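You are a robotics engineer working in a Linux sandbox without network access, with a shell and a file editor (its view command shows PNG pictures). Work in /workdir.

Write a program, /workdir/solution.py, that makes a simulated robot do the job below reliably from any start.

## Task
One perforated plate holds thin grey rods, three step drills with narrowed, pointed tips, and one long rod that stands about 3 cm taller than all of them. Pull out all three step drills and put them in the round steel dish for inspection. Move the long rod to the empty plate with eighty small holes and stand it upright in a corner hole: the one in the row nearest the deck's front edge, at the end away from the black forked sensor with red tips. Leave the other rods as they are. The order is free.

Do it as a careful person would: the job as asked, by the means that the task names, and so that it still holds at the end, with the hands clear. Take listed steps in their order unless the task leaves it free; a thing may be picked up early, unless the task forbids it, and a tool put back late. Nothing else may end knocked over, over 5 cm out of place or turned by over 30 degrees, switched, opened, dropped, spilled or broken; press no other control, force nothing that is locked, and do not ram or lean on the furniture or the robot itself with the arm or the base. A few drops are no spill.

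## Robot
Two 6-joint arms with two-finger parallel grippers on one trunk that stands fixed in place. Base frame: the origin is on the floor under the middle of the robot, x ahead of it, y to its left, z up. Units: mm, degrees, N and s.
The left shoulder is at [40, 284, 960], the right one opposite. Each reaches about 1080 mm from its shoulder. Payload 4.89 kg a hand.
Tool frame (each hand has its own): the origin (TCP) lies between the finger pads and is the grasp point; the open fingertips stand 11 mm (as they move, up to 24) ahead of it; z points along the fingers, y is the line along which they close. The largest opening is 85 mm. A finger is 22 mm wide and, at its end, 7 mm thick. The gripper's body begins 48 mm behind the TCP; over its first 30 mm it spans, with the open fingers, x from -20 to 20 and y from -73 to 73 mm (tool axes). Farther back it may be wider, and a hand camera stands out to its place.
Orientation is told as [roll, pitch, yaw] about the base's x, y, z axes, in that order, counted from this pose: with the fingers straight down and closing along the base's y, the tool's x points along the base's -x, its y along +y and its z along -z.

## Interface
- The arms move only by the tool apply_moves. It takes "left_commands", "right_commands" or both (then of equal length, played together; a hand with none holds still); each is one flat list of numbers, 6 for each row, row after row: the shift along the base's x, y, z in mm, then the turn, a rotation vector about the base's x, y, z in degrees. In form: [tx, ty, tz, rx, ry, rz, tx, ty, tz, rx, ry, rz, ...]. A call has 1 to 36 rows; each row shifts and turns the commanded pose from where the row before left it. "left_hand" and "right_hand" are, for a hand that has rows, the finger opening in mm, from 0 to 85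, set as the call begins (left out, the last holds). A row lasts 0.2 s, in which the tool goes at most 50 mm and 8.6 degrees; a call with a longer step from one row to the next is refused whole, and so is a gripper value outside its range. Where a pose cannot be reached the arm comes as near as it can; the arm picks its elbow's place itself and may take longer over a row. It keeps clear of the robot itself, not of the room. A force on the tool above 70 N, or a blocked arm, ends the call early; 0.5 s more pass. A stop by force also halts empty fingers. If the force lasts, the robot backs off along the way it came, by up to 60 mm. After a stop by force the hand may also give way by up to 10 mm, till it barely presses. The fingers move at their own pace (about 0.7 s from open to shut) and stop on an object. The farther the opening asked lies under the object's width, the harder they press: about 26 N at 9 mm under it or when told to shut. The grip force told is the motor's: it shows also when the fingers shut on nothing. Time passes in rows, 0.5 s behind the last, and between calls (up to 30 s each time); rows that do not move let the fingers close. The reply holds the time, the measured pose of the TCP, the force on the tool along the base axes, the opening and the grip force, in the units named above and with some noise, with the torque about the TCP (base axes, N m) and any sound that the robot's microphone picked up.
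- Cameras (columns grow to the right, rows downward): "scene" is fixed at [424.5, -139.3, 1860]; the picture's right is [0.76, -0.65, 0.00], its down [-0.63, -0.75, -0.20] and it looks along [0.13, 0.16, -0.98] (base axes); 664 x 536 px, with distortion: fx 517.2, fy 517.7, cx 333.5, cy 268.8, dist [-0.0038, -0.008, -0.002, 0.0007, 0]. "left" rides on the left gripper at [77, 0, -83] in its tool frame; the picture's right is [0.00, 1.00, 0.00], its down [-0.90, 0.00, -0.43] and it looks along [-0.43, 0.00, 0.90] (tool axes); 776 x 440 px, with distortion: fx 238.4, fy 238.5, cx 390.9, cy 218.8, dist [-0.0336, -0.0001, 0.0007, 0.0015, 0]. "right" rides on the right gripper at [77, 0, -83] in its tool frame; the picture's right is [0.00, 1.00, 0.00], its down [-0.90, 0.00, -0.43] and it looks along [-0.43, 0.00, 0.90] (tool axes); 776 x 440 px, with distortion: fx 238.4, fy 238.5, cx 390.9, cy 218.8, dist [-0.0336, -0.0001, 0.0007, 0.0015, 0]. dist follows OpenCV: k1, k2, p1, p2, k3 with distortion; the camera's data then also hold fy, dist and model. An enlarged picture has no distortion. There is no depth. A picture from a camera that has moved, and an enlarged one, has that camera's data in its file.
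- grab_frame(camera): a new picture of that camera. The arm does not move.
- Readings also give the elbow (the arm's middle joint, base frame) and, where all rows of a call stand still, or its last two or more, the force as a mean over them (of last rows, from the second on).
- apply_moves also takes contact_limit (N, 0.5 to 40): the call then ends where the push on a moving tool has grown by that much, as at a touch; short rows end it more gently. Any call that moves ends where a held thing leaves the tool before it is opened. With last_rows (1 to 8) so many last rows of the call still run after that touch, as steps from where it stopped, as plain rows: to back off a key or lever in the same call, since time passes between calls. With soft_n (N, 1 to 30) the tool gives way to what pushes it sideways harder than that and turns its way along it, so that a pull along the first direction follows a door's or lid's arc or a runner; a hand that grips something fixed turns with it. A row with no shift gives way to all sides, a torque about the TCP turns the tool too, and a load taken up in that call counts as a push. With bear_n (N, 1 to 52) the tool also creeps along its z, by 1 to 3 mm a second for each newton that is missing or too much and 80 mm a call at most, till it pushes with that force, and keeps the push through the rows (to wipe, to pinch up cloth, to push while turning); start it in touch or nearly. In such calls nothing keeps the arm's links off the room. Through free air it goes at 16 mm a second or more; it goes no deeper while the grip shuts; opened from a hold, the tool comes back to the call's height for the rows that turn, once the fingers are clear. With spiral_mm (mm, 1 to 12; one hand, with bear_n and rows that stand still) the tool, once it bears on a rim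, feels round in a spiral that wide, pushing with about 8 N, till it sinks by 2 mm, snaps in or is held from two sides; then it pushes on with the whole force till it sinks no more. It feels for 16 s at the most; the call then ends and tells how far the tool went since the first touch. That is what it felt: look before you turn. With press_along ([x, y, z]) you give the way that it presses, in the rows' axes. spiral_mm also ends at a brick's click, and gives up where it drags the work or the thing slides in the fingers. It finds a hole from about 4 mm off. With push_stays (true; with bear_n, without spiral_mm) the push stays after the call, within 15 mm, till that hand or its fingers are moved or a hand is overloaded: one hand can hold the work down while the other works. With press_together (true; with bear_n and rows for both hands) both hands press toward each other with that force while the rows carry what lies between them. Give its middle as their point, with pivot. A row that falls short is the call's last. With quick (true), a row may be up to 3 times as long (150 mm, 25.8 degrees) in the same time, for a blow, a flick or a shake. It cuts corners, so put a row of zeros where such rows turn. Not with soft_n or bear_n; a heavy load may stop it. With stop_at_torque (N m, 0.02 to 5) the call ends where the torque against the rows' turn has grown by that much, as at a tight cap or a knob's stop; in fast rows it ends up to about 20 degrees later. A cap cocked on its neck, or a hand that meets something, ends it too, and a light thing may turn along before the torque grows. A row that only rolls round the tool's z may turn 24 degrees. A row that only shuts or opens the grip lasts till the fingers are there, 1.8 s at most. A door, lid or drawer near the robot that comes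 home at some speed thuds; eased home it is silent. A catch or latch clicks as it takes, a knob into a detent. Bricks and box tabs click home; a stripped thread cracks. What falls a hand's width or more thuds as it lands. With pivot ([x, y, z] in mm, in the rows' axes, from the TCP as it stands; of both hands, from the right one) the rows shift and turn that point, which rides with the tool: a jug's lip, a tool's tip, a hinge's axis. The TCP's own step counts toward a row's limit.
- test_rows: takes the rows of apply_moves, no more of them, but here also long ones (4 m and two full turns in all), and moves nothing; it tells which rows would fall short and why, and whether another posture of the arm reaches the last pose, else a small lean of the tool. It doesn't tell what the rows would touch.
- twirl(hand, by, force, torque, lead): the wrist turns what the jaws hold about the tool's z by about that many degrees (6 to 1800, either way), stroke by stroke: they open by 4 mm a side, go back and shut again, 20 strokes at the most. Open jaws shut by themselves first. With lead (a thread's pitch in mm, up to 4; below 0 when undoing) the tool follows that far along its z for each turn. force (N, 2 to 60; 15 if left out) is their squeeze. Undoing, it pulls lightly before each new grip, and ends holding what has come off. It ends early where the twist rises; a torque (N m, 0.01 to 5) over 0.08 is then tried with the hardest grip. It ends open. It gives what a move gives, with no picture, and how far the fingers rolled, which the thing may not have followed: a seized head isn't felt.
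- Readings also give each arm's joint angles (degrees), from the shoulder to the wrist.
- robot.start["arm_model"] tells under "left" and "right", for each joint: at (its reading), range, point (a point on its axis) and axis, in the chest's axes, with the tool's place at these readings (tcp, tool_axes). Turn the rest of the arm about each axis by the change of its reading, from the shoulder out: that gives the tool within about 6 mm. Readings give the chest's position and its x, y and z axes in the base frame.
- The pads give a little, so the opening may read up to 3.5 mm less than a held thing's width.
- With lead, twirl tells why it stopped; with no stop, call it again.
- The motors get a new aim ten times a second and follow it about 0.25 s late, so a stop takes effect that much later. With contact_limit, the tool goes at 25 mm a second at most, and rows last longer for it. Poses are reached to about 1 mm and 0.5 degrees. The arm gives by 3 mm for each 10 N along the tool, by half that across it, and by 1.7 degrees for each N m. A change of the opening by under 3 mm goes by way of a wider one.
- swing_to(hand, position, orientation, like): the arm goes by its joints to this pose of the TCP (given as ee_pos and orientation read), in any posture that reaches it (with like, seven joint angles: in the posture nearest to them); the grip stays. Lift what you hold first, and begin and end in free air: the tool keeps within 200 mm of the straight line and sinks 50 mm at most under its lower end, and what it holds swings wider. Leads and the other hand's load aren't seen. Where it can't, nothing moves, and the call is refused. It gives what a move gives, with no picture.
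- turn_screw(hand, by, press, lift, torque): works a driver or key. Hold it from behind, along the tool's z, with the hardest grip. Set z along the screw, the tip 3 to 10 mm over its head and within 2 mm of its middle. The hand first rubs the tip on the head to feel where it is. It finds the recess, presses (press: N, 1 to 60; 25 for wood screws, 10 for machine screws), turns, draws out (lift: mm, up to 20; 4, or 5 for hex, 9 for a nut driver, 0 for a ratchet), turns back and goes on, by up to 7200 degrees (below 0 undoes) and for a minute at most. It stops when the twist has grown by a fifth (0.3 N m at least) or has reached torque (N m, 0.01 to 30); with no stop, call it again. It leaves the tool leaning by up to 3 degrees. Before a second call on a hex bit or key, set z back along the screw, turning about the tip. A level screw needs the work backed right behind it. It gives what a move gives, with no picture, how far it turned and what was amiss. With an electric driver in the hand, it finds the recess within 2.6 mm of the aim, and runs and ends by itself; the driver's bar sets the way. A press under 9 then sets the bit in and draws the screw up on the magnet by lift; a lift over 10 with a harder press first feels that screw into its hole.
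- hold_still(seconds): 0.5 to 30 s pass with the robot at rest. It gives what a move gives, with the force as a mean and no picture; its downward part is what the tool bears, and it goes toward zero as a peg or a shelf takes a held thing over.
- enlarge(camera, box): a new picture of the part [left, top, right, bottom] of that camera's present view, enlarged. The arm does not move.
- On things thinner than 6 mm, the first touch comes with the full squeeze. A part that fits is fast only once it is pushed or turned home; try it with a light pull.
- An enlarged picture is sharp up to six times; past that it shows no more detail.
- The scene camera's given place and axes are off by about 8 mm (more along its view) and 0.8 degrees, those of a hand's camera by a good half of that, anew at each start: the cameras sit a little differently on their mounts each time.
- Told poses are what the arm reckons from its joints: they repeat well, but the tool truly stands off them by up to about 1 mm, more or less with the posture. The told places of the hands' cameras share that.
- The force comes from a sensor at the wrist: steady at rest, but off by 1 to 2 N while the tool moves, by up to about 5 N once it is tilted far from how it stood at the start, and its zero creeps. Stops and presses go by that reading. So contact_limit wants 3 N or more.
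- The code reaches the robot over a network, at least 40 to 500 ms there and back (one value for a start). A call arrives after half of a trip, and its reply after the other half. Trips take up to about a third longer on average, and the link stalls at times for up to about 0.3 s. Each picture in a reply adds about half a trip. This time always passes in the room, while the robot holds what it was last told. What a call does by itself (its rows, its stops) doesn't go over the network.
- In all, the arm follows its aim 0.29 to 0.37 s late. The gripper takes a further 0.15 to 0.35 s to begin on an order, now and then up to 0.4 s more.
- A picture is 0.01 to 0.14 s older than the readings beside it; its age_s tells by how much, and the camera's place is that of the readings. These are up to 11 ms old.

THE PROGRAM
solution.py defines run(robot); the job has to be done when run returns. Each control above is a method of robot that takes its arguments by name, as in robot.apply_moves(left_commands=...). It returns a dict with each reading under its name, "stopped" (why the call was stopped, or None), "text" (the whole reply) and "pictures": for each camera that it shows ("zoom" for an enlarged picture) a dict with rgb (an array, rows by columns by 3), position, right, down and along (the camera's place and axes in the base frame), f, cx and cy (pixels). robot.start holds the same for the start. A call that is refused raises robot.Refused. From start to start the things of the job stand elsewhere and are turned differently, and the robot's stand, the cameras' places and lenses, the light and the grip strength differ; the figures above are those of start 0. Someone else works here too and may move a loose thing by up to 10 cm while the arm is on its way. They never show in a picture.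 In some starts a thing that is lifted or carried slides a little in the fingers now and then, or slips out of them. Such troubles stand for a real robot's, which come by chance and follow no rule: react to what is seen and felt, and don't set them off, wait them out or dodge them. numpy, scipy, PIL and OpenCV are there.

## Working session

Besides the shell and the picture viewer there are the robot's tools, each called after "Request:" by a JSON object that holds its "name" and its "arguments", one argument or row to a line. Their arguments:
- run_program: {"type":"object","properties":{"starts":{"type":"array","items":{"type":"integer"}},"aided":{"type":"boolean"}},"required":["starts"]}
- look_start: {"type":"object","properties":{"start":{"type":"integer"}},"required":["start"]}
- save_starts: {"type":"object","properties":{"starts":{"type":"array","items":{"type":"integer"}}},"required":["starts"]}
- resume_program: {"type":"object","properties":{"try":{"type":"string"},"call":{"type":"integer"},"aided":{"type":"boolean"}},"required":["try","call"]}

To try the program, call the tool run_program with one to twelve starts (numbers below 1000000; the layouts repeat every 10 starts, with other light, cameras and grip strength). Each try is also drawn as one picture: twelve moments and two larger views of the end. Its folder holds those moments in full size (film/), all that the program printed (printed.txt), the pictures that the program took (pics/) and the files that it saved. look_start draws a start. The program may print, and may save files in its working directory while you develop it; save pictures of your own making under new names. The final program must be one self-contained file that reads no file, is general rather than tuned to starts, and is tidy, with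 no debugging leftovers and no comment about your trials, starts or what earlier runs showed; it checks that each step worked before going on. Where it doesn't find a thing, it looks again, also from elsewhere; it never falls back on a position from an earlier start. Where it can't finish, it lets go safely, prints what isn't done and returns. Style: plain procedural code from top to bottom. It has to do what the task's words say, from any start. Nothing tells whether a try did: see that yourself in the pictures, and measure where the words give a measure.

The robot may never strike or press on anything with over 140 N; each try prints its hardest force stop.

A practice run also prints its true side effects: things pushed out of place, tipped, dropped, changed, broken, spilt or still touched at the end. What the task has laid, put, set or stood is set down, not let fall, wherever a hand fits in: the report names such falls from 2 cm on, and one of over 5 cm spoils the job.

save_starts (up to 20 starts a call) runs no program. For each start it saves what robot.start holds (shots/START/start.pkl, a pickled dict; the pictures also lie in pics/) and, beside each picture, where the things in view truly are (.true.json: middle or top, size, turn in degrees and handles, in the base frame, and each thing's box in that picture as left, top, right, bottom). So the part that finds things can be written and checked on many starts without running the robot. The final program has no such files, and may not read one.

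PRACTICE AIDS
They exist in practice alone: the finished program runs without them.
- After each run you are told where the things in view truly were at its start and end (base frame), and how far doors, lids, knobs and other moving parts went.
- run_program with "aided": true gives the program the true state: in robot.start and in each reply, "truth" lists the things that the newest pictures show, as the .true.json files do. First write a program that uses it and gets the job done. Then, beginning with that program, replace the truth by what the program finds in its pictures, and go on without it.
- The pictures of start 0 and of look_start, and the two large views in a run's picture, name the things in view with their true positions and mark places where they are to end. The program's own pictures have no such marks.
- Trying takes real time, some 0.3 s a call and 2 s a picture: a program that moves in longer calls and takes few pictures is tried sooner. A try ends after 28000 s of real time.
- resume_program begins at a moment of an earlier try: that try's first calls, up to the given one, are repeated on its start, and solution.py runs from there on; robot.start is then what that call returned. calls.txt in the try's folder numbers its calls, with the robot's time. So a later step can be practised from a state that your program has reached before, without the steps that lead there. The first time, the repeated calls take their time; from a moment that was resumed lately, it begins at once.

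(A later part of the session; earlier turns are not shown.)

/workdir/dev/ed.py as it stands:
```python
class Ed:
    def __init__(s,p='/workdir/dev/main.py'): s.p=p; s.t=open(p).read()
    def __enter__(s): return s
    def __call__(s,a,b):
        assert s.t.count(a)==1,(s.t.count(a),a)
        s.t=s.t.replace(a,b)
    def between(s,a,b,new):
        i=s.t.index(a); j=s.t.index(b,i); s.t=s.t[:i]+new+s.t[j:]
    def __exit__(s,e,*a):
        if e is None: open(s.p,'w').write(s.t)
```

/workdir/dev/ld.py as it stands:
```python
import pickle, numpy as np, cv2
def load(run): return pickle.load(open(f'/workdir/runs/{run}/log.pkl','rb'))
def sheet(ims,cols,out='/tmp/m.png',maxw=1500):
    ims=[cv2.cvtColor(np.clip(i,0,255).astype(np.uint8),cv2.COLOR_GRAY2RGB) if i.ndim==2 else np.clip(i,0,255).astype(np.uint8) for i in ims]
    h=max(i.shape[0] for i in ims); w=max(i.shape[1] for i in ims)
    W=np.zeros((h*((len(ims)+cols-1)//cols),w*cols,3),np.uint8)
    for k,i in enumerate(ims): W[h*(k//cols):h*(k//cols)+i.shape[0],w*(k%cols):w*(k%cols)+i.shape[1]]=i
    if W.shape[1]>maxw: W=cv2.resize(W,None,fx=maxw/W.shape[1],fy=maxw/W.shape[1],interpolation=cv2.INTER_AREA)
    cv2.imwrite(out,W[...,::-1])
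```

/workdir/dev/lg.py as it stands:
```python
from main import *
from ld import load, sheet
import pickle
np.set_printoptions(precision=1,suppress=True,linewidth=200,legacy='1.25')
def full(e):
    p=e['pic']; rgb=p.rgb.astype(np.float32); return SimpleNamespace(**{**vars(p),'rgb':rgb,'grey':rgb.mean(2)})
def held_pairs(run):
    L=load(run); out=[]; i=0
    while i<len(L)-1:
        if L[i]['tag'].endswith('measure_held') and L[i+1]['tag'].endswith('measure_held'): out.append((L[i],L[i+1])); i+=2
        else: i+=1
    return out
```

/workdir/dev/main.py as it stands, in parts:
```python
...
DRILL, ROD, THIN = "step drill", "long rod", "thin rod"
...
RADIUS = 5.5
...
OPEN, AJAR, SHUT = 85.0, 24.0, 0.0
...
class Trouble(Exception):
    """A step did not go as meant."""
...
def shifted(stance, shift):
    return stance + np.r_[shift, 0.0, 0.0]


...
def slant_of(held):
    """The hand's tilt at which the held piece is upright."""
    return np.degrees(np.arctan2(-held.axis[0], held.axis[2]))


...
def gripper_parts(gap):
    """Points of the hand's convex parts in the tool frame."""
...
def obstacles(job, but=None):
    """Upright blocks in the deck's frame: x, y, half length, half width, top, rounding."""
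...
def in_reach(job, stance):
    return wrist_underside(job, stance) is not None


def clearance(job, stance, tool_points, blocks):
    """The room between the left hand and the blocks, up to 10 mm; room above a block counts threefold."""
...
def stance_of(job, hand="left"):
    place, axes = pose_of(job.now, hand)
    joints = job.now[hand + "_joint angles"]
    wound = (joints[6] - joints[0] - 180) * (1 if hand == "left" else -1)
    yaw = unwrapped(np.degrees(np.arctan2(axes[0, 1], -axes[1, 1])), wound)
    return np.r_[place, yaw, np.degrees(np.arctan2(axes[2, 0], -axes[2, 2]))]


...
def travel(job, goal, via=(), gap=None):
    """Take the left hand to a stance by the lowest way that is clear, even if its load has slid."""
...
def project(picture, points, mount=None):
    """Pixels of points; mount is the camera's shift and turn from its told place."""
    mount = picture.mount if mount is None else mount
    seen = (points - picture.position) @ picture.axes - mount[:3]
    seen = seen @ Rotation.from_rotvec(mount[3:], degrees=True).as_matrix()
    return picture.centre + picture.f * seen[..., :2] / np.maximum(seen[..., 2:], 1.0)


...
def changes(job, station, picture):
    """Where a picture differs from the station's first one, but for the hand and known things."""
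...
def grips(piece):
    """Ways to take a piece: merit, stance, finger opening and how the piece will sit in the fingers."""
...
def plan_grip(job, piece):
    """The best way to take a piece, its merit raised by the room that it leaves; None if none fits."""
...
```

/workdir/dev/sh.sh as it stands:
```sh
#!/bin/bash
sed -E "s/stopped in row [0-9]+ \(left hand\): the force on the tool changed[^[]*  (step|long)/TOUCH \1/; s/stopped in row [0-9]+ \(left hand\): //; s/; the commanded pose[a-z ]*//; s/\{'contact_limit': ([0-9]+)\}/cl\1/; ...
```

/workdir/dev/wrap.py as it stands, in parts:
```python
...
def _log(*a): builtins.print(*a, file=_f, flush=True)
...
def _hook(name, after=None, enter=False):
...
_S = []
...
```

```bash
cd /workdir/dev && python - <<'E'
from ed import Ed
with Ed() as r:
    r("((-85, -55, -35, 0, 22), (-125, -55, -35, 0, 22))","((-72, -54, -30, 0, 22), (-125, -54, -30, 0, 22))")
    r("""    room = 10.0
    for x, y, half_length, half_width, top, rounding in blocks:
""","""    least, most = points.min(0), points.max(0)
    apart = np.abs(blocks[:, :2] - np.clip(blocks[:, :2], least[:2], most[:2])) - blocks[:, 2:4]
    room = 10.0
    for x, y, half_length, half_width, top, rounding in blocks[(apart.max(1) < 16) & (blocks[:, 4] + 4 > least[2])]:
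""")
    r.between("def plan_grip","    travel(job, shifted(stance, 110",'''def plan_grip(job):
    """The best of all grips that leave room for the hand, with open and with shut fingers; or None."""
    blocks = {id(piece): obstacles(job, but=piece) for piece in job.pieces}
    shut_fingers = np.concatenate(gripper_parts(2 * RADIUS)[:4])
    best, best_merit = None, -np.inf
    for grip in sorted((grip for piece in job.pieces for grip in grips(piece)), key=lambda grip: -grip.merit):
        if grip.merit + 4.5 < best_merit:
            break
        room = 2.5 + clearance(job, grip.stance, shut_fingers, blocks[id(grip.piece)])
        if room > 1.5 and in_reach(job, shifted(grip.stance, [1, 0, 120])):
            room = min(room, clearance(job, grip.stance, np.concatenate(gripper_parts(grip.gap)), blocks[id(grip.piece)]))
            strained = not all(in_reach(job, grip.stance + spare) for spare in ([8, 0, 125, 0, 0], [0, 0, 0, 8, 0], [0, 0, 0, -8, -5]))
            merit = grip.merit + min(room, 4) + 0.05 * room - 2 * strained
            if room > 1.5 and merit > best_merit:
                best, best_merit = grip, merit
    return best


def pick(job):
    """Take up the piece that is easiest to get at."""
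    grip = plan_grip(job)
    if grip is None:
        job.staying += job.pieces
        job.pieces = []
        raise Trouble("the fingers cannot get at what is left")
    piece, stance, gap = grip.piece, grip.stance, grip.gap
''')
    r("job.held = held\n","job.held = grip.held\n")
    r("yield merit, stance, AJAR + abs(skew) / 2, held","yield SimpleNamespace(piece=piece, stance=stance, gap=AJAR + abs(skew) / 2, held=held, merit=merit)")
    r("Ways to take a piece: merit, stance, finger opening and how the piece will sit in the fingers.","Ways to take a piece; deep grips near its middle that suit its later use have most merit.")
    r("range(-180, 1, 2)]","range(-180, 1, 3)]")
with Ed('/workdir/dev/wrap.py') as r:
    r.between("_hook('plan_grip'","_hook('best_bar'","_hook('plan_grip', lambda r, job: _log('PLAN', r and (r.piece.kind, round(r.merit, 1), r.stance, r.gap, r.held.middle, round(slant_of(r.held)))))\n")
E
python t6.py | cut -c1-75 | head -15; cat main.py wrap.py > ../solution.py
```

```text
-50 0
   step drill [ 955.2  -43.2 1025.1  -78.    70. ] [-7.5  0.  20.6] 3
   step drill [ 953.2  -60.9 1025.1  -72.    70. ] [-7.5  0.  20.6] 2
   long rod [ 953.9  -86.8 1040.9  -60.    65. ] [-7.3  0.  12.6] 0
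   step drill [ 952.  -117.5 1026.1  -63.    60. ] [-6.9  0.  18.2] 0
50 0
   step drill [ 957.2   55.1 1024.4  -84.    70. ] [-7.5  0.  18.5] 3
   step drill [ 956.9   37.9 1024.4  -84.    70. ] [-7.5  0.  18.5] 3
   long rod [ 953.9   13.2 1040.9  -60.    65. ] [-7.3  0.  12.6] 0
   step drill [ 952.   -17.5 1026.1  -63.    60. ] [-6.9  0.  18.2] 0
0 0
   step drill [ 955.2    6.8 1025.1  -78.    70. ] [-7.5  0.  20.6] 4
   step drill [ 953.2  -10.9 1025.1  -72.    70. ] [-7.5  0.  20.6] 3
   long rod [ 953.9  -36.8 1040.9  -60.    65. ] [-7.3  0.  12.6] 0
   step drill [ 952.   -67.5 1026.1  -63.    60. ] [-6.9  0.  18.2] 0
```

```bash
cd /workdir/dev && cat > inject.py <<'E'

def print(*a):
    _log('PRINT', *a)
    if 'one:' in str(a[0]): builtins.print(*a)
_run2 = run
def run(robot):
    rng = np.random.default_rng(int(robot.start['pictures']['scene']['rgb'].sum()))
    done = set()
    class R:
        def __getattr__(s, k): return getattr(robot, k)
        def apply_moves(s, **k):
            job = _J[0]; rows = np.reshape(k.get('left_commands', []), (-1, 6))
            key = (len(job.to_do), len(job.pieces))
            if job.held and _S and _S[-1] in ('put_in_dish', 'stand_rod') and len(rows) > 6 and len(k) == 1 and stance_of(job)[0] > 940 and len(done) < 4 and key not in done:
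                done.add(key); n = rng.integers(1, len(rows) - 2)
                robot.apply_moves(left_commands=rows[:n].ravel().tolist())
                r = robot.apply_moves(left_commands=rows[n:n + 2].ravel().tolist(), left_hand=16)
                _log('INJECT', job.held.kind, n, len(rows), r['left_ee_pos'])
                return robot.apply_moves(left_commands=[0] * 24, left_hand=0)
            return robot.apply_moves(**k)
    _run2(R())
E
cat main.py wrap.py inject.py > ../solution.py
```

```text
(no output)
```

Request:
{"name": "run_program", "arguments": {
  "starts": [10,11,12,13,18,19],
  "aided": true
}}

```text
start 10: the program ran to its end; ended at 533 s after 230 calls; force stops 0; side effects: none; picture: runs/008_start10/film.png
truly, at the start (base frame, mm): step drill middle [958.0, -79.0, 906.0], turned 10.0 degrees; weighing dish middle [420.0, -121.0, 820.0], turned 38.0 degrees; step drill middle [959.0, -10.0, 906.0], turned -90.0 degrees; step drill middle [958.0, -27.0, 906.0], turned -40.0 degrees; long carbide rod middle [958.0, -44.0, 924.0], turned -90.0 degrees; plate D row 1 hole 10 top [614.0, -72.0, 865.0], turned -89.0 degrees; eighty-hole perforated plate middle [674.0, 6.0, 876.0], turned -89.0 degrees; thin carbide rod middle [838.0, 78.0, 907.0], turned -90.0 degrees; thin carbide rod middle [838.0, 61.0, 907.0], turned -53.0 degrees; thin carbide rod middle [838.0, 44.0, 907.0], turned -16.0 degrees; thin carbide rod middle [838.0, 27.0, 907.0], turned 21.0 degrees; thin carbide rod middle [856.0, 78.0, 907.0], turned -90.0 degrees; thin carbide rod middle [837.0, 9.0, 907.0], turned 58.0 degrees; thin carbide rod middle [837.0, -8.0, 907.0], turned 95.0 degrees; thin carbide rod middle [837.0, -25.0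, 907.0], turned 132.0 degrees; thin carbide rod middle [836.0, -42.0, 907.0], turned 169.0 degrees
truly, at the end (base frame, mm): step drill middle [399.0, -66.0, 806.0], turned -109.0 degrees; weighing dish middle [420.0, -126.0, 820.0], turned 36.0 degrees; step drill middle [420.0, -126.0, 817.0], turned -90.0 degrees; step drill middle [501.0, 157.0, 811.0], turned -69.0 degrees; long carbide rod middle [613.0, -73.0, 924.0], turned -79.0 degrees; plate D row 1 hole 10 top [613.0, -73.0, 865.0], turned -89.0 degrees; thin carbide rod middle [838.0, 78.0, 907.0], turned -90.0 degrees; thin carbide rod middle [838.0, 61.0, 907.0], turned -53.0 degrees; thin carbide rod middle [856.0, 78.0, 907.0], turned -90.0 degrees; thin carbide rod middle [838.0, 44.0, 907.0], turned -16.0 degrees; thin carbide rod middle [838.0, 27.0, 907.0], turned 21.0 degrees; thin carbide rod middle [837.0, 9.0, 907.0], turned 58.0 degrees; thin carbide rod middle [837.0, -8.0, 907.0], turned 95.0 degrees; eighty-hole perforated plate middle [673.0, 5.0, 876.0], turned -89.0 degrees; thin carbide rod middle [837.0, -25.0, 907.0], turned 132.0 degrees; thin carbide rod middle [836.0, -42.0, 907.0], turned 169.0 degrees
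truly, parts that move: console emergency stop slides from 0 (shut) to 8 (open) mm: 0 at the start, 0 to 0 on the way, 0 at the end; cell light switch turns from 0 (shut) to 90 (open) degrees: 90 at the start, 90 to 90 on the way, 90 at the end; blue count clear button slides from 0 (shut) to 4 (open) mm: -0 at the start, -0 to -0 on the way, -0 at the end; main switch turns from 0 (shut) to 90 (open) degrees: 90 at the start, 90 to 90 on the way, 90 at the end; black stop button slides from 0 (shut) to 4 (open) mm: -0 at the start, -0 to -0 on the way, -0 at the end; green start button slides from 0 (shut) to 4 (open) mm: -0 at the start, -0 to -0 on the way, -0 at the end; jaws drawer slides from 0 (shut) to 420 (open) mm: 0 at the start, 0 to 0 on the way, 0 at the end
Not done: a step drill is not in the dish
Not done: a step drill is not in the dish

start 11: the program ran to its end; ended at 458 s after 215 calls; force stops 0; side effects: long blank was dropped, not set down; picture: runs/008_start11/film.png
truly, at the start (base frame, mm): step drill middle [958.0, -128.0, 906.0], turned 10.0 degrees; weighing dish middle [419.0, -154.0, 820.0], turned 147.0 degrees; step drill middle [959.0, -60.0, 906.0], turned -90.0 degrees; step drill middle [958.0, -77.0, 906.0], turned -40.0 degrees; long carbide rod middle [958.0, -94.0, 924.0], turned -90.0 degrees; plate D row 1 hole 10 top [614.0, -122.0, 865.0], turned -89.0 degrees; green start button middle [536.0, -435.0, 850.0], slid to -0.0 (shut 0.0, open 4.0); black stop button middle [536.0, -485.0, 850.0], slid to -0.0 (shut 0.0, open 4.0); eighty-hole perforated plate middle [674.0, -44.0, 876.0], turned -89.0 degrees; blue count clear button middle [536.0, -535.0, 850.0], slid to -0.0 (shut 0.0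, open 4.0); console emergency stop middle [519.0, -650.0, 935.0], slid to 0.0 (shut 0.0, open 8.0); thin carbide rod middle [838.0, 28.0, 907.0], turned -90.0 degrees; thin carbide rod middle [838.0, 11.0, 907.0], turned -53.0 degrees; thin carbide rod middle [838.0, -6.0, 907.0], turned -16.0 degrees; cell light switch middle [532.0, -606.0, 852.0], turned to 90.0 degrees (shut 0.0, open 90.0); thin carbide rod middle [856.0, 28.0, 907.0], turned -90.0 degrees
truly, at the end (base frame, mm): step drill middle [394.0, -180.0, 818.0], turned 130.0 degrees; weighing dish middle [395.0, -170.0, 820.0], turned 159.0 degrees; step drill middle [395.0, -161.0, 821.0], turned -84.0 degrees; step drill middle [394.0, -170.0, 813.0], turned -98.0 degrees; long carbide rod middle [615.0, -122.0, 924.0], turned 5.0 degrees; plate D row 1 hole 10 top [614.0, -122.0, 865.0], turned -89.0 degrees; eighty-hole perforated plate middle [674.0, -44.0, 876.0], turned -89.0 degrees; thin carbide rod middle [838.0, 28.0, 907.0], turned -90.0 degrees; thin carbide rod middle [838.0, 11.0, 907.0], turned -53.0 degrees; thin carbide rod middle [838.0, -6.0, 907.0], turned -16.0 degrees; console emergency stop middle [519.0, -650.0, 935.0], slid to 0.0 (shut 0.0, open 8.0); thin carbide rod middle [838.0, -23.0, 907.0], turned 21.0 degrees; thin carbide rod middle [856.0, 28.0, 907.0], turned -90.0 degrees; thin carbide rod middle [837.0, -40.0, 907.0], turned 58.0 degrees; thin carbide rod middle [837.0, -58.0, 907.0], turned 95.0 degrees; thin carbide rod middle [837.0, -75.0, 907.0], turned 132.0 degrees
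truly, parts that move: green start button slides from 0 (shut) to 4 (open) mm: -0 at the start, -0 to -0 on the way, -0 at the end; black stop button slides from 0 (shut) to 4 (open) mm: -0 at the start, -0 to -0 on the way, -0 at the end; blue count clear button slides from 0 (shut) to 4 (open) mm: -0 at the start, -0 to -0 on the way, -0 at the end; console emergency stop slides from 0 (shut) to 8 (open) mm: 0 at the start, 0 to 0 on the way, 0 at the end; cell light switch turns from 0 (shut) to 90 (open) degrees: 90 at the start, 90 to 90 on the way, 90 at the end; main switch turns from 0 (shut) to 90 (open) degrees: 90 at the start, 90 to 90 on the way, 90 at the end; jaws drawer slides from 0 (shut) to 420 (open) mm: 0 at the start, 0 to 0 on the way, 0 at the end
Done: the three step drills lie in the dish and the long rod stands in its hole.

start 12: the program ran to its end; ended at 890 s after 388 calls; force stops 0; side effects: long blank tipped; long blank was dropped, not set down; picture: runs/008_start12/film.png
truly, at the start (base frame, mm): step drill middle [958.0, -28.0, 906.0], turned 10.0 degrees; weighing dish middle [413.0, 189.0, 820.0], turned 85.0 degrees; step drill middle [959.0, 40.0, 906.0], turned -90.0 degrees; step drill middle [958.0, 23.0, 906.0], turned -40.0 degrees; long carbide rod middle [958.0, 6.0, 924.0], turned -90.0 degrees; plate D row 1 hole 10 top [614.0, -22.0, 865.0], turned -89.0 degrees; eighty-hole perforated plate middle [674.0, 56.0, 876.0], turned -89.0 degrees; green start button middle [536.0, -335.0, 850.0], slid to -0.0 (shut 0.0, open 4.0); thin carbide rod middle [838.0, 128.0, 907.0], turned -90.0 degrees; black stop button middle [536.0, -385.0, 850.0], slid to -0.0 (shut 0.0, open 4.0);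 thin carbide rod middle [838.0, 111.0, 907.0], turned -53.0 degrees; thin carbide rod middle [856.0, 128.0, 907.0], turned -90.0 degrees; thin carbide rod middle [838.0, 94.0, 907.0], turned -16.0 degrees; thin carbide rod middle [838.0, 77.0, 907.0], turned 21.0 degrees; thin carbide rod middle [836.0, -26.0, 907.0], turned -117.0 degrees; thin carbide rod middle [837.0, 60.0, 907.0], turned 58.0 degrees
truly, at the end (base frame, mm): step drill middle [427.0, 201.0, 823.0], turned 33.0 degrees; weighing dish middle [415.0, 191.0, 820.0], turned 86.0 degrees; step drill middle [409.0, 190.0, 827.0], turned -12.0 degrees; step drill middle [414.0, 190.0, 816.0], turned -89.0 degrees; long carbide rod middle [685.0, 12.0, 896.0], turned 143.0 degrees; plate D row 1 hole 10 top [614.0, -22.0, 865.0], turned -89.0 degrees; eighty-hole perforated plate middle [674.0, 56.0, 876.0], turned -89.0 degrees; thin carbide rod middle [837.0, 60.0, 907.0], turned 58.0 degrees; thin carbide rod middle [838.0, 77.0, 907.0], turned 21.0 degrees; thin carbide rod middle [837.0, 42.0, 907.0], turned 95.0 degrees; thin carbide rod middle [838.0, 94.0, 907.0], turned -16.0 degrees; thin carbide rod middle [837.0, 25.0, 907.0], turned 132.0 degrees; thin carbide rod middle [838.0, 111.0, 907.0], turned -53.0 degrees; thin carbide rod middle [836.0, 8.0, 907.0], turned 169.0 degrees; thin carbide rod middle [838.0, 128.0, 907.0], turned -90.0 degrees; thin carbide rod middle [836.0, -9.0, 907.0], turned -154.0 degrees
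truly, parts that move: green start button slides from 0 (shut) to 4 (open) mm: -0 at the start, -0 to -0 on the way, -0 at the end; black stop button slides from 0 (shut) to 4 (open) mm: -0 at the start, -0 to -0 on the way, -0 at the end; console emergency stop slides from 0 (shut) to 8 (open) mm: 0 at the start, 0 to 0 on the way, 0 at the end; cell light switch turns from 0 (shut) to 90 (open) degrees: 90 at the start, 90 to 90 on the way, 90 at the end; main switch turns from 0 (shut) to 90 (open) degrees: 90 at the start, 90 to 90 on the way, 90 at the end; blue count clear button slides from 0 (shut) to 4 (open) mm: -0 at the start, -0 to -0 on the way, -0 at the end; jaws drawer slides from 0 (shut) to 420 (open) mm: 0 at the start, 0 to 0 on the way, 0 at the end
Not done: the long rod does not stand in its hole

start 13: the program ran to its end; ended at 710 s after 309 calls; force stops 0; side effects: none; picture: runs/008_start13/film.png
truly, at the start (base frame, mm): step drill middle [958.0, -79.0, 906.0], turned 10.0 degrees; weighing dish middle [384.0, 21.0, 820.0], turned 70.0 degrees; step drill middle [959.0, -10.0, 906.0], turned -90.0 degrees; step drill middle [958.0, -27.0, 906.0], turned -40.0 degrees; long carbide rod middle [958.0, -44.0, 924.0], turned -90.0 degrees; plate D row 1 hole 10 top [614.0, -72.0, 865.0], turned -89.0 degrees; green start button middle [536.0, -385.0, 850.0], slid to -0.0 (shut 0.0, open 4.0); black stop button middle [536.0, -435.0, 850.0], slid to -0.0 (shut 0.0, open 4.0); cranked gripper jaw middle [823.0, 298.0, 806.0], turned -90.0 degrees; thin carbide rod middle [838.0, 78.0, 907.0], turned -90.0 degrees; blue count clear button middle [536.0, -485.0, 850.0], slid to -0.0 (shut 0.0, open 4.0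); thin carbide rod middle [856.0, 78.0, 907.0], turned -90.0 degrees; thin carbide rod middle [838.0, 61.0, 907.0], turned -53.0 degrees; cranked gripper jaw middle [865.0, 295.0, 806.0], turned -90.0 degrees; console emergency stop middle [519.0, -600.0, 935.0], slid to 0.0 (shut 0.0, open 8.0); thin carbide rod middle [838.0, 44.0, 907.0], turned -16.0 degrees
truly, at the end (base frame, mm): step drill middle [379.0, 7.0, 819.0], turned -101.0 degrees; weighing dish middle [383.0, 18.0, 820.0], turned 71.0 degrees; step drill middle [384.0, 28.0, 822.0], turned -82.0 degrees; step drill middle [383.0, 18.0, 816.0], turned -89.0 degrees; long carbide rod middle [614.0, -73.0, 924.0], turned 29.0 degrees; plate D row 1 hole 10 top [614.0, -72.0, 865.0], turned -89.0 degrees; eighty-hole perforated plate middle [674.0, 6.0, 876.0], turned -89.0 degrees; thin carbide rod middle [839.0, 78.0, 907.0], turned -90.0 degrees; thin carbide rod middle [838.0, 61.0, 907.0], turned -53.0 degrees; thin carbide rod middle [838.0, 44.0, 907.0], turned -16.0 degrees; thin carbide rod middle [838.0, 27.0, 907.0], turned 21.0 degrees; thin carbide rod middle [856.0, 78.0, 907.0], turned -90.0 degrees; thin carbide rod middle [837.0, 10.0, 907.0], turned 58.0 degrees; thin carbide rod middle [837.0, -8.0, 907.0], turned 95.0 degrees; console emergency stop middle [519.0, -600.0, 935.0], slid to 0.0 (shut 0.0, open 8.0); thin carbide rod middle [837.0, -25.0, 907.0], turned 132.0 degrees
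truly, parts that move: green start button slides from 0 (shut) to 4 (open) mm: -0 at the start, -0 to -0 on the way, -0 at the end; black stop button slides from 0 (shut) to 4 (open) mm: -0 at the start, -0 to -0 on the way, -0 at the end; blue count clear button slides from 0 (shut) to 4 (open) mm: -0 at the start, -0 to -0 on the way, -0 at the end; console emergency stop slides from 0 (shut) to 8 (open) mm: 0 at the start, 0 to 0 on the way, 0 at the end; cell light switch turns from 0 (shut) to 90 (open) degrees: 90 at the start, 90 to 90 on the way, 90 at the end; main switch turns from 0 (shut) to 90 (open) degrees: 90 at the start, 90 to 90 on the way, 90 at the end; jaws drawer slides from 0 (shut) to 420 (open) mm: 0 at the start, 0 to 0 on the way, 0 at the end
Done: the three step drills lie in the dish and the long rod stands in its hole.

start 18: the program ran to its end; ended at 445 s after 208 calls; force stops 0; side effects: long blank was dropped, not set down; picture: runs/008_start18/film.png
truly, at the start (base frame, mm): step drill middle [958.0, -129.0, 906.0], turned 10.0 degrees; weighing dish middle [357.0, -157.0, 820.0], turned -70.0 degrees; step drill middle [959.0, -60.0, 906.0], turned -90.0 degrees; step drill middle [958.0, -77.0, 906.0], turned -40.0 degrees; long carbide rod middle [958.0, -94.0, 924.0], turned -90.0 degrees; plate D row 1 hole 10 top [614.0, -122.0, 865.0], turned -89.0 degrees; eighty-hole perforated plate middle [674.0, -44.0, 876.0], turned -89.0 degrees; green start button middle [536.0, -435.0, 850.0], slid to -0.0 (shut 0.0, open 4.0); thin carbide rod middle [838.0, 28.0, 907.0], turned -90.0 degrees; thin carbide rod middle [838.0, 11.0, 907.0], turned -53.0 degrees; black stop button middle [536.0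, -485.0, 850.0], slid to -0.0 (shut 0.0, open 4.0); thin carbide rod middle [856.0, 28.0, 907.0], turned -90.0 degrees; thin carbide rod middle [838.0, -6.0, 907.0], turned -16.0 degrees; thin carbide rod middle [838.0, -23.0, 907.0], turned 21.0 degrees; thin carbide rod middle [836.0, -126.0, 907.0], turned -117.0 degrees; thin carbide rod middle [837.0, -41.0, 907.0], turned 58.0 degrees
truly, at the end (base frame, mm): step drill middle [853.0, 171.0, 806.0], turned -102.0 degrees; weighing dish middle [356.0, -157.0, 820.0], turned -70.0 degrees; step drill middle [652.0, 230.0, 806.0], turned -72.0 degrees; step drill middle [356.0, -158.0, 816.0], turned -90.0 degrees; long carbide rod middle [615.0, -122.0, 924.0], turned -97.0 degrees; plate D row 1 hole 10 top [614.0, -122.0, 865.0], turned -89.0 degrees; thin carbide rod middle [838.0, 28.0, 907.0], turned -90.0 degrees; thin carbide rod middle [856.0, 28.0, 907.0], turned -90.0 degrees; thin carbide rod middle [838.0, 11.0, 907.0], turned -53.0 degrees; thin carbide rod middle [838.0, -6.0, 907.0], turned -16.0 degrees; thin carbide rod middle [837.0, -23.0, 907.0], turned 21.0 degrees; thin carbide rod middle [837.0, -41.0, 907.0], turned 58.0 degrees; thin carbide rod middle [837.0, -58.0, 907.0], turned 95.0 degrees; cranked gripper jaw middle [823.0, 248.0, 806.0], turned -90.0 degrees; cranked gripper jaw middle [865.0, 245.0, 806.0], turned -90.0 degrees; thin carbide rod middle [837.0, -75.0, 907.0], turned 132.0 degrees
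truly, parts that move: green start button slides from 0 (shut) to 4 (open) mm: -0 at the start, -0 to -0 on the way, -0 at the end; black stop button slides from 0 (shut) to 4 (open) mm: -0 at the start, -0 to -0 on the way, -0 at the end; console emergency stop slides from 0 (shut) to 8 (open) mm: 0 at the start, 0 to 0 on the way, 0 at the end; blue count clear button slides from 0 (shut) to 4 (open) mm: -0 at the start, -0 to -0 on the way, -0 at the end; cell light switch turns from 0 (shut) to 90 (open) degrees: 90 at the start, 90 to 90 on the way, 90 at the end; main switch turns from 0 (shut) to 90 (open) degrees: 90 at the start, 90 to 90 on the way, 90 at the end; jaws drawer slides from 0 (shut) to 420 (open) mm: 0 at the start, 0 to 0 on the way, 0 at the end; collets drawer slides from 0 (shut) to 420 (open) mm: 0 at the start, 0 to 0 on the way, 0 at the end
Not done: a step drill is not in the dish
Not done: a step drill is not in the dish

start 19: the program ran to its end; ended at 1446 s after 713 calls; force stops 0; side effects: long blank tipped; long blank was dropped, not set down; picture: runs/008_start19/film.png
truly, at the start (base frame, mm): step drill middle [958.0, -29.0, 906.0], turned 10.0 degrees; weighing dish middle [332.0, 2.0, 820.0], turned -34.0 degrees; step drill middle [959.0, 40.0, 906.0], turned -90.0 degrees; step drill middle [958.0, 23.0, 906.0], turned -40.0 degrees; long carbide rod middle [958.0, 6.0, 924.0], turned -90.0 degrees; plate D row 1 hole 10 top [614.0, -22.0, 865.0], turned -89.0 degrees; green start button middle [536.0, -335.0, 850.0], slid to -0.0 (shut 0.0, open 4.0); eighty-hole perforated plate middle [674.0, 56.0, 876.0], turned -89.0 degrees; black stop button middle [536.0, -385.0, 850.0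], slid to -0.0 (shut 0.0, open 4.0); blue count clear button middle [536.0, -435.0, 850.0], slid to -0.0 (shut 0.0, open 4.0); console emergency stop middle [519.0, -550.0, 935.0], slid to 0.0 (shut 0.0, open 8.0); thin carbide rod middle [838.0, 128.0, 907.0], turned -90.0 degrees; thin carbide rod middle [838.0, 111.0, 907.0], turned -53.0 degrees; thin carbide rod middle [838.0, 94.0, 907.0], turned -16.0 degrees; thin carbide rod middle [838.0, 77.0, 907.0], turned 21.0 degrees; thin carbide rod middle [856.0, 128.0, 907.0], turned -90.0 degrees
truly, at the end (base frame, mm): step drill middle [330.0, -8.0, 819.0], turned -95.0 degrees; weighing dish middle [332.0, -1.0, 820.0], turned -34.0 degrees; step drill middle [651.0, 345.0, 806.0], turned -90.0 degrees; step drill middle [331.0, 2.0, 816.0], turned -93.0 degrees; long carbide rod middle [612.0, -37.0, 806.0], turned -113.0 degrees; plate D row 1 hole 10 top [614.0, -22.0, 865.0], turned -89.0 degrees; console emergency stop middle [519.0, -550.0, 935.0], slid to 0.0 (shut 0.0, open 8.0); cranked gripper jaw middle [824.0, 348.0, 806.0], turned -87.0 degrees; cranked gripper jaw middle [865.0, 345.0, 806.0], turned -90.0 degrees; thin carbide rod middle [838.0, 128.0, 907.0], turned -90.0 degrees; thin carbide rod middle [856.0, 128.0, 907.0], turned -90.0 degrees; thin carbide rod middle [838.0, 111.0, 907.0], turned -53.0 degrees; eighty-hole perforated plate middle [674.0, 56.0, 876.0], turned -89.0 degrees; thin carbide rod middle [838.0, 94.0, 907.0], turned -16.0 degrees; three millimetre hex key middle [902.0, 377.0, 801.0], turned -31.0 degrees; cell light switch middle [531.0, -506.0, 852.0], turned to 90.0 degrees (shut 0.0, open 90.0)
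truly, parts that move: green start button slides from 0 (shut) to 4 (open) mm: -0 at the start, -0 to -0 on the way, -0 at the end; black stop button slides from 0 (shut) to 4 (open) mm: -0 at the start, -0 to -0 on the way, -0 at the end; blue count clear button slides from 0 (shut) to 4 (open) mm: -0 at the start, -0 to -0 on the way, -0 at the end; console emergency stop slides from 0 (shut) to 8 (open) mm: 0 at the start, 0 to 0 on the way, 0 at the end; cell light switch turns from 0 (shut) to 90 (open) degrees: 90 at the start, 90 to 90 on the way, 90 at the end; main switch turns from 0 (shut) to 90 (open) degrees: 90 at the start, 90 to 90 on the way, 90 at the end; jaws drawer slides from 0 (shut) to 420 (open) mm: 0 at the start, 0 to 0 on the way, 0 at the end; collets drawer slides from 0 (shut) to 420 (open) mm: 0 at the start, 0 to 0 on the way, 0 at the end
Not done: the long rod does not stand in its hole
Not done: a step drill is not in the dish
```

```bash
cd /workdir; cat > dev/ev.sh <<'E'
#!/bin/bash
grep -E "INJECT|PRINT|FALLEN|COVER|FOUND  |PLAN|lay_aside$|CRASH" /workdir/runs/$1/log.txt | grep -vE "\-0. -10.\]|PLAN.*\[ ?95[0-9]" | sed -E "s/array|step |long |put_in_dish: the|out of the fingers|PRINT //g; s/[',]//g" | /workdir/dev/sh.sh
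E
chmod +x dev/ev.sh; for s in 10 11 18 12; do echo == $s; dev/ev.sh 008_start$s; done
```

```text
== 10
INJECT drill 7 34 [853.5 192.7 1003.1]
 drill slipped 
COVER 0.0 [rod drill drill drill]
FALLEN 3.75 [812.3 182.8 803.7] [9.6 2.8 0. ]
FOUND drill [812.3 182.8 803.7] [9.6 2.8 0. ] ([808.0 185.0 806.0] 90 106.0)
 drill slipped 
COVER 0.0 [rod drill drill drill]
FALLEN 3.8 [812. 183.2 803.6] [9.6 2.8 0. ]
FALLEN 3.15 [498.2 153.2 803.6] [9.9 1.5 0. ]
FOUND drill [812. 183.2 803.6] [9.6 2.8 0. ] ([808.0 185.0 806.0] 90 106.0)
FOUND drill [498.2 153.2 803.6] [9.9 1.5 0. ] ([495.0 155.0 810.0] 99 -58.0)
INJECT drill 29 35 [455.8 105.7 901.7]
 drill slipped 
COVER 0.0 [drill drill drill]
FALLEN 3.8 [813. 183.2 803.1] [9.5 3.1 0. ]
FALLEN 2.96 [497.7 158. 803.1] [9.7 2.5 0. ]
FALLEN 3.03 [376.3 -55.8 797.4] [-9.5 0.1 -3.2]
FOUND drill [813. 183.2 803.1] [9.5 3.1 0. ] ([808.0 185.0 806.0] 90 106.0)
FOUND drill [497.7 158. 803.1] [9.7 2.5 0. ] ([494.0 159.0 810.0] 99 -66.0)
FOUND drill [376.3 -55.8 797.4] [-9.5 0.1 -3.2] ([399.0 -66.0 806.0] 90 -109.0)
PLAN (drill 6.2 ([ 814.7 183.8 823.5 -341.8 -5. ]) 24.0 ([ 0. -0. 20.4]) 85)
COVER 0.21 [drill drill]
PLAN (drill 5.4 ([ 488. 155.6 822.6 -345.7 0. ]) 24.0 ([10. -0. 19.5]) 90)
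pick: the drill slipped 
search: the left hand fell short of its aim
Not done: a drill is not in the dish
Not done: a drill is not in the dish
== 11
INJECT drill 30 34 [420.5 -7.7 907.4]
 drill slipped 
COVER 0.0 [rod drill drill drill]
FALLEN 3.8 [469.6 -2.5 804.3] [-9.6 2.8 0. ]
FOUND drill [469.6 -2.5 804.3] [-9.6 2.8 0. ] ([465.0 -9.0 806.0] 90 -108.0)
COVER 0.2 [rod drill drill]
INJECT rod 8 13 [609.1 -116.0 1099.4]
stand_rod: the rod slipped 
COVER 0.2 [rod drill drill]
FALLEN 3.68 [ 510.3 -137.8 804.4] [-8.8 4.7 0. ]
FALLEN 3.77 [470.7 -2.9 804.4] [-9.5 3. 0. ]
FOUND rod [ 510.3 -137.8 804.4] [-8.8 4.7 0. ] ([497.0 -136.0 811.0] 95 -108.0)
FOUND drill [470.7 -2.9 804.4] [-9.5 3. 0. ] ([465.0 -9.0 806.0] 90 -108.0)
COVER 0.36 [rod drill]
PLAN (drill 6.4 ([ 470.7 -2.9 823.9 -197.5 0. ]) 24.0 ([ 0. -0. 19.5]) 90)
COVER 0.53 [rod]
PLAN (rod 2.7 ([ 488.3 -127.3 826.2 -193.3 -30. ]) 31.5 ([-10.3 0. 31.1]) 60)
Done: the three drills lie in the dish and the rod stands in its hole.
== 18
INJECT drill 22 35 [573.2 210.8 918.7]
 drill slipped 
COVER 0.0 [rod drill drill drill]
FALLEN 2.98 [654. 226.3 804.5] [9.7 2.5 0. ]
FOUND drill [654. 226.3 804.5] [9.7 2.5 0. ] ([652.0 230.0 806.0] 90 -72.0)
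COVER 0.22 [rod drill drill]
INJECT rod 10 13 [608.1 -116.2 1029.9]
stand_rod: the rod slipped 
COVER 0.22 [drill drill]
FALLEN 3.03 [654. 226.2 804.4] [9.7 2.5 0. ]
FOUND drill [654. 226.2 804.4] [9.7 2.5 0. ] ([652.0 230.0 806.0] 90 -72.0)
INJECT drill 14 36 [751.8 172.1 969.7]
 drill slipped 
COVER 0.22 [drill drill]
FALLEN 3.5 [817.1 180. 804.5] [-9.8 2.1 0. ]
FALLEN 2.97 [653.7 226.2 804.5] [9.7 2.4 0. ]
FOUND drill [817.1 180. 804.5] [-9.8 2.1 0. ] ([815.0 183.0 806.0] 90 -99.0)
FOUND drill [653.7 226.2 804.5] [9.7 2.4 0. ] ([652.0 230.0 806.0] 90 -72.0)
PLAN (drill 6.4 ([ 817.1 180. 824. -192. 0. ]) 24.0 ([ 0. 0. 19.5]) 90)
pick: the drill slipped 
search: the left hand fell short of its aim
Not done: a drill is not in the dish
Not done: a drill is not in the dish
== 12
INJECT drill 23 27 [440.5 304.2 905.9]
 drill slipped 
COVER 0.0 [rod drill drill drill]
FALLEN 2.74 [523.7 315.9 804.3] [10. 0.2 0. ]
FOUND drill [523.7 315.9 804.3] [10. 0.2 0. ] ([522.0 312.0 813.0] 90 89.0)
COVER 0.22 [rod drill drill]
INJECT rod 7 13 [652.3 -11.8 1098.9]
stand_rod: the rod slipped 
COVER 0.22 [rod drill drill]
FALLEN 2.36 [522.1 316.6 804.5] [10. 0.4 0. ]
FALLEN 0.57 [557.1 298.3 808.2] [-0. -5.5 8.4]
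FOUND rod [522.1 316.6 804.5] [10. 0.4 0. ] ([522.0 312.0 813.0] 90 89.0)
FOUND drill [557.1 298.3 808.2] [-0. -5.5 8.4] ([522.0 312.0 813.0] 90 89.0)
PLAN (drill 9.7 ([557.1 301. 826.2 -90.3 40. ]) 24.0 ([-9.6 0. 15.6]) 73)
pick: the fingers did not shut on the drill
COVER 0.23 [rod drill drill]
FALLEN 2.35 [521.1 316.6 804.5] [10. 0.4 0. ]
FALLEN 0.55 [555.3 310.3 788. ] [ 2.1 5. -8.4]
FOUND rod [521.1 316.6 804.5] [10. 0.4 0. ] ([522.0 312.0 813.0] 90 89.0)
FOUND drill [555.3 310.3 788. ] [ 2.1 5. -8.4] ([522.0 312.0 813.0] 90 89.0)
COVER 0.39 [rod drill]
PLAN (rod 3.9 ([ 493.4 315.4 825.5 -177.6 -40. ]) 24.0 ([-7.8 -0. 33.9]) 50)
COVER 0.39 [rod drill]
FALLEN 0.38 [955.7 18.1 862.8] [-1.3 7.7 6.2]
PLAN (drill 9.8 ([608.5 -11.4 917.7 -60. 70. ]) 24.0 ([-7.5 0. 15.8]) 70)
COVER 0.54 [rod]
COVER 0.55 [rod]
FALLEN 0.56 [ 750. 10.1 1066.3] [ 8. -2.3 -5.6]
FOUND rod [ 750. 10.1 1066.3] [ 8. -2.3 -5.6] ([685.0 12.0 896.0] 90 143.0)
PLAN (rod 12.2 ([ 748.4 10.5 1075.8 -196.4 -10. ]) 24.0 ([0. 0. 9.6]) 46)
pick: the fingers did not shut on the rod
COVER 0.55 [rod]
FALLEN 0.36 [953.3 24.6 868.6] [-1.2 7.9 6. ]
Not done: the rod does not stand in its hole
```

```bash
cd /workdir && dev/ev.sh 008_start19 | grep -vE "COVER|FALLEN" | head -40; grep -B7 -A6 "pick: the step drill slipped" runs/008_start18/log.txt | dev/sh.sh; grep -B6 -A6 "pick: the step drill slipped" runs/008_start10/log.txt | dev/sh.sh
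cd dev; cat >> lg.py <<'E'
def searches(run):
    L=load(run); first=[e for e in L if e['tag']=='survey' and e['camera']=='left' and not e['zoom']]; out=[]; cur=[]
    for e in L+[None]:
        if e and e['tag']=='search' and not e['zoom'] and e['camera']=='left': cur.append((min(first,key=lambda f:np.linalg.norm(f['pic'].position-e['pic'].position)),e))
        elif cur: out.append(cur); cur=[]
    return out
def views_of(pairs):
    V=[]
    for f,e in pairs:
        job=SimpleNamespace(**e['job'],now=e['now']); job.once_standing=job.once_standing[:4]+[p for p in job.staying if p.kind==ROD and p.hole is not None]; p=full(e); V.append((p,changes(job,SimpleNamespace(first=full(f)),p)))
    return job,V
def crops(V,P,h=45):
    a=[];b=[]
    for p,c in V:
        u,v=project(p,np.array(P,float))
        if 10<u<c.shape[1]-10 and 10<v<c.shape[0]-10:
            for im,o in((p.rgb,a),(np.dstack([np.nan_to_num(c,nan=.3)*255]*3).astype(np.float32),b)):
                t=cv2.resize(cv2.getRectSubPix(im,(2*h,2*h),(u,v)),(150,150)); cv2.drawMarker(t,(75,75),(255,0,0),0,4); o.append(t)
    pad=[np.zeros((150,150,3))]*11
    return (a+pad)[:11]+(b+pad)[:11]
E
python - <<'E'
from lg import *
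ims=[]
for run,k,P in (('008_start10',2,(399,-66,806)),('008_start11',0,(465,-9,806)),('008_start12',-1,(685,12,896))):
    job,V=views_of(searches(run)[k]); ims+=crops(V,P)
sheet(ims,11,maxw=1650)
E
```

```text
INJECT drill 2 31 [936.9 202.7 1024.0]
 drill slipped 
FOUND drill [982.2 343.1 803.5] [10. -0.1 0. ] ([982.0 346.0 806.0] 90 87.0)
INJECT rod 7 13 [652.2 -11.0 1098.0]
stand_rod: the rod slipped 
FOUND rod [982.9 343.7 803.4] [10. -0.1 0. ] ([982.0 346.0 806.0] 90 87.0)
FOUND drill [570.3 -8.4 819.9] [-1.5 7.3 6.6] ([612.0 -37.0 806.0] 90 -113.0)
PLAN (rod 6.4 ([ 979.3 343.7 825.3 -180.3 -25. ]) 24.0 ([ 6. 0. 21.4]) 65)
INJECT rod 11 25 [789.0 169.6 1008.8]
stand_rod: the rod slipped 
FOUND rod [764.2 378.3 803.4] [-9.4 3.4 0. ] ([768.0 377.0 806.0] 90 -111.0)
FOUND drill [569.9 -7.3 820.4] [-1.4 7.3 6.7] ([612.0 -37.0 806.0] 90 -113.0)
PLAN (rod 6.4 ([ 760.8 379.5 825.3 -200. -25. ]) 24.0 ([ 6. 0. 21.4]) 65)
FOUND rod [567.4 -5.4 822.4] [1.3 3.2 9.4] ([612.0 -37.0 806.0] 90 -113.0)
PLAN (drill 9.8 ([608.1 -10.2 916.5 -60. 70. ]) 24.0 ([-7.5 0. 15.8]) 70)
 drill did not go into the dish
 drill did not go into the dish
 drill did not go into the dish
 drill did not go into the dish
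>> lay_aside
FOUND rod [640.3 342.9 803.4] [10. -0.2 0. ] ([637.0 344.0 806.0] 90 -90.0)
FOUND drill [570.4 -9.4 818.6] [-1.3 7.3 6.7] ([612.0 -37.0 806.0] 90 -113.0)
PLAN (rod 6.4 ([ 636.7 343. 825.3 -181.2 -25. ]) 24.0 ([ 6. 0. 21.4]) 65)
>> lay_aside
FOUND rod [656.6 346.1 803.3] [10. -0.2 0. ] ([650.0 347.0 805.0] 90 -90.0)
FOUND drill [570.5 -7.9 820.6] [-1.3 7.3 6.7] ([612.0 -37.0 806.0] 90 -113.0)
PLAN (rod 6.4 ([ 653. 346.2 825.2 -181. -25. ]) 24.0 ([ 6. 0. 21.4]) 65)
>> lay_aside
FOUND rod [658.1 343.8 803.7] [10. -0.1 0. ] ([653.0 345.0 806.0] 90 -90.0)
FOUND drill [570. -7.1 820.7] [-1.3 7.2 6.8] ([612.0 -37.0 806.0] 90 -113.0)
PLAN (rod 6.4 ([ 654.5 343.9 825.6 -180.5 -25. ]) 24.0 ([ 6. -0. 21.4]) 65)
>> lay_aside
FOUND rod [658.3 345.4 803.5] [10. -0.2 0. ] ([651.0 346.0 806.0] 90 -90.0)
FOUND drill [573.5 -16.2 813.2] [-1.9 7.3 6.5] ([612.0 -37.0 806.0] 90 -113.0)
PLAN (rod 6.4 ([ 654.7 345.5 825.4 -181. -25. ]) 24.0 ([ 6. -0. 21.4]) 65)
>> lay_aside
FOUND rod [656.6 346.1 803.4] [10. -0.2 0. ] ([652.0 347.0 805.0] 90 -91.0)
FOUND drill [569.7 -6.7 821.5] [-1.6 7.3 6.6] ([612.0 -37.0 806.0] 90 -113.0)
PLAN (rod 6.4 ([ 653. 346.2 825.3 -181.3 -25. ]) 24.0 ([ 6. 0. 21.4]) 65)
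>> lay_aside
PLAN ('step drill', 6.4, array([ 817.1, 180. , 824. , -192. , 0. ]), 24.0, array([ 0. , 0. , 19.5]), 90)
 cpu plan_grip 3.5
 l 423.8 8 [ 817.1 180.3 933.7 -192. -0. ] gap 24.0 g24.0 step [ 2.6 3.3 127.7] tilt 90
 l 430.6 30 [ 817.6 179.8 823.9 -192. 0.1] gap 24.0 cl5 TOUCH step [ 3.2 2.6 17.9] tilt 90
 l 431.8 2 [ 817.5 179.8 824.7 -192. 0.1] gap 24.0 step [ 3.1 2.6 18.7] tilt 90
 l 433.8 4 [ 817.5 179.8 824.7 -192. 0.1] gap 10.8 g0.0 step [ 2.7 0.7 19.7] tilt 90
 l 436.2 8 [ 817.3 179.7 859.9 -192. 0.1] gap 10.8 cl15 step [ 3.5 0.6 18.9] tilt 90
PRINT pick: the step drill slipped out of the fingers
 l 439.0 7 [ 817.5 180. 929.4 -192. 0.2] gap 0.0 the held thing left the tool[-37. -1.4 123.3] tilt 90
 l 441.2 7 [ 816.9 179.7 1040. -192. 0.1] gap 0.0 thud 
>> search
 l 443.4 18 [ 832. 154.6 1040.3 -164.5 10.7] gap 84.8 g85.0 thud 
PRINT search: the left hand fell short of its aim
 l 444.4 1 [ 831.8 154.7 1039.8 -164.5 10.8] gap 84.8 thud 
PLAN ('step drill', 5.4, array([ 488. , 155.6, 822.6, -345.7, 0. ]), 24.0, array([10. , -0. , 19.5]), 90)
 cpu plan_grip 4.6
 l 508.8 24 [ 488.1 154.7 933. -345.7 0.1] gap 24.3 g24.0 thud step [ 6.6 -3.6 123. ] tilt 99
 l 515.6 30 [ 488.1 154.5 823.8 -345.6 0.2] gap 24.3 cl5 the force on the tool changed by as much as was asked[ 6.8 -2.9 13.8] tilt 99
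 l 516.8 2 [ 487.9 154.4 824.6 -345.6 0.3] gap 24.3 thud step [ 7. -2.9 14.6] tilt 99
 l 518.9 4 [ 487.9 154.4 824.7 -345.6 0.3] gap 10.6 g0.0 thud step [ 7.2 0.2 14.7] tilt 100
PRINT pick: the step drill slipped out of the fingers
 l 522.2 10 [ 487.7 154.4 859.7 -345.6 0.3] gap 0.0 the held thing left the tool[13.3 0.9 48.8] tilt 101
 l 525.0 10 [ 487.6 154.4 1037.9 -345.6 0.3] gap 0.0 thud 
>> search
 l 530.8 36 [ 741.5 128.4 1039. -168.1 30. ] gap 85.1 g85.0 thud 
 l 531.7 1 [ 743.3 128.6 1039.3 -167.5 29.8] gap 85.1 g85.0 thud 
PRINT search: the left hand fell short of its aim
```

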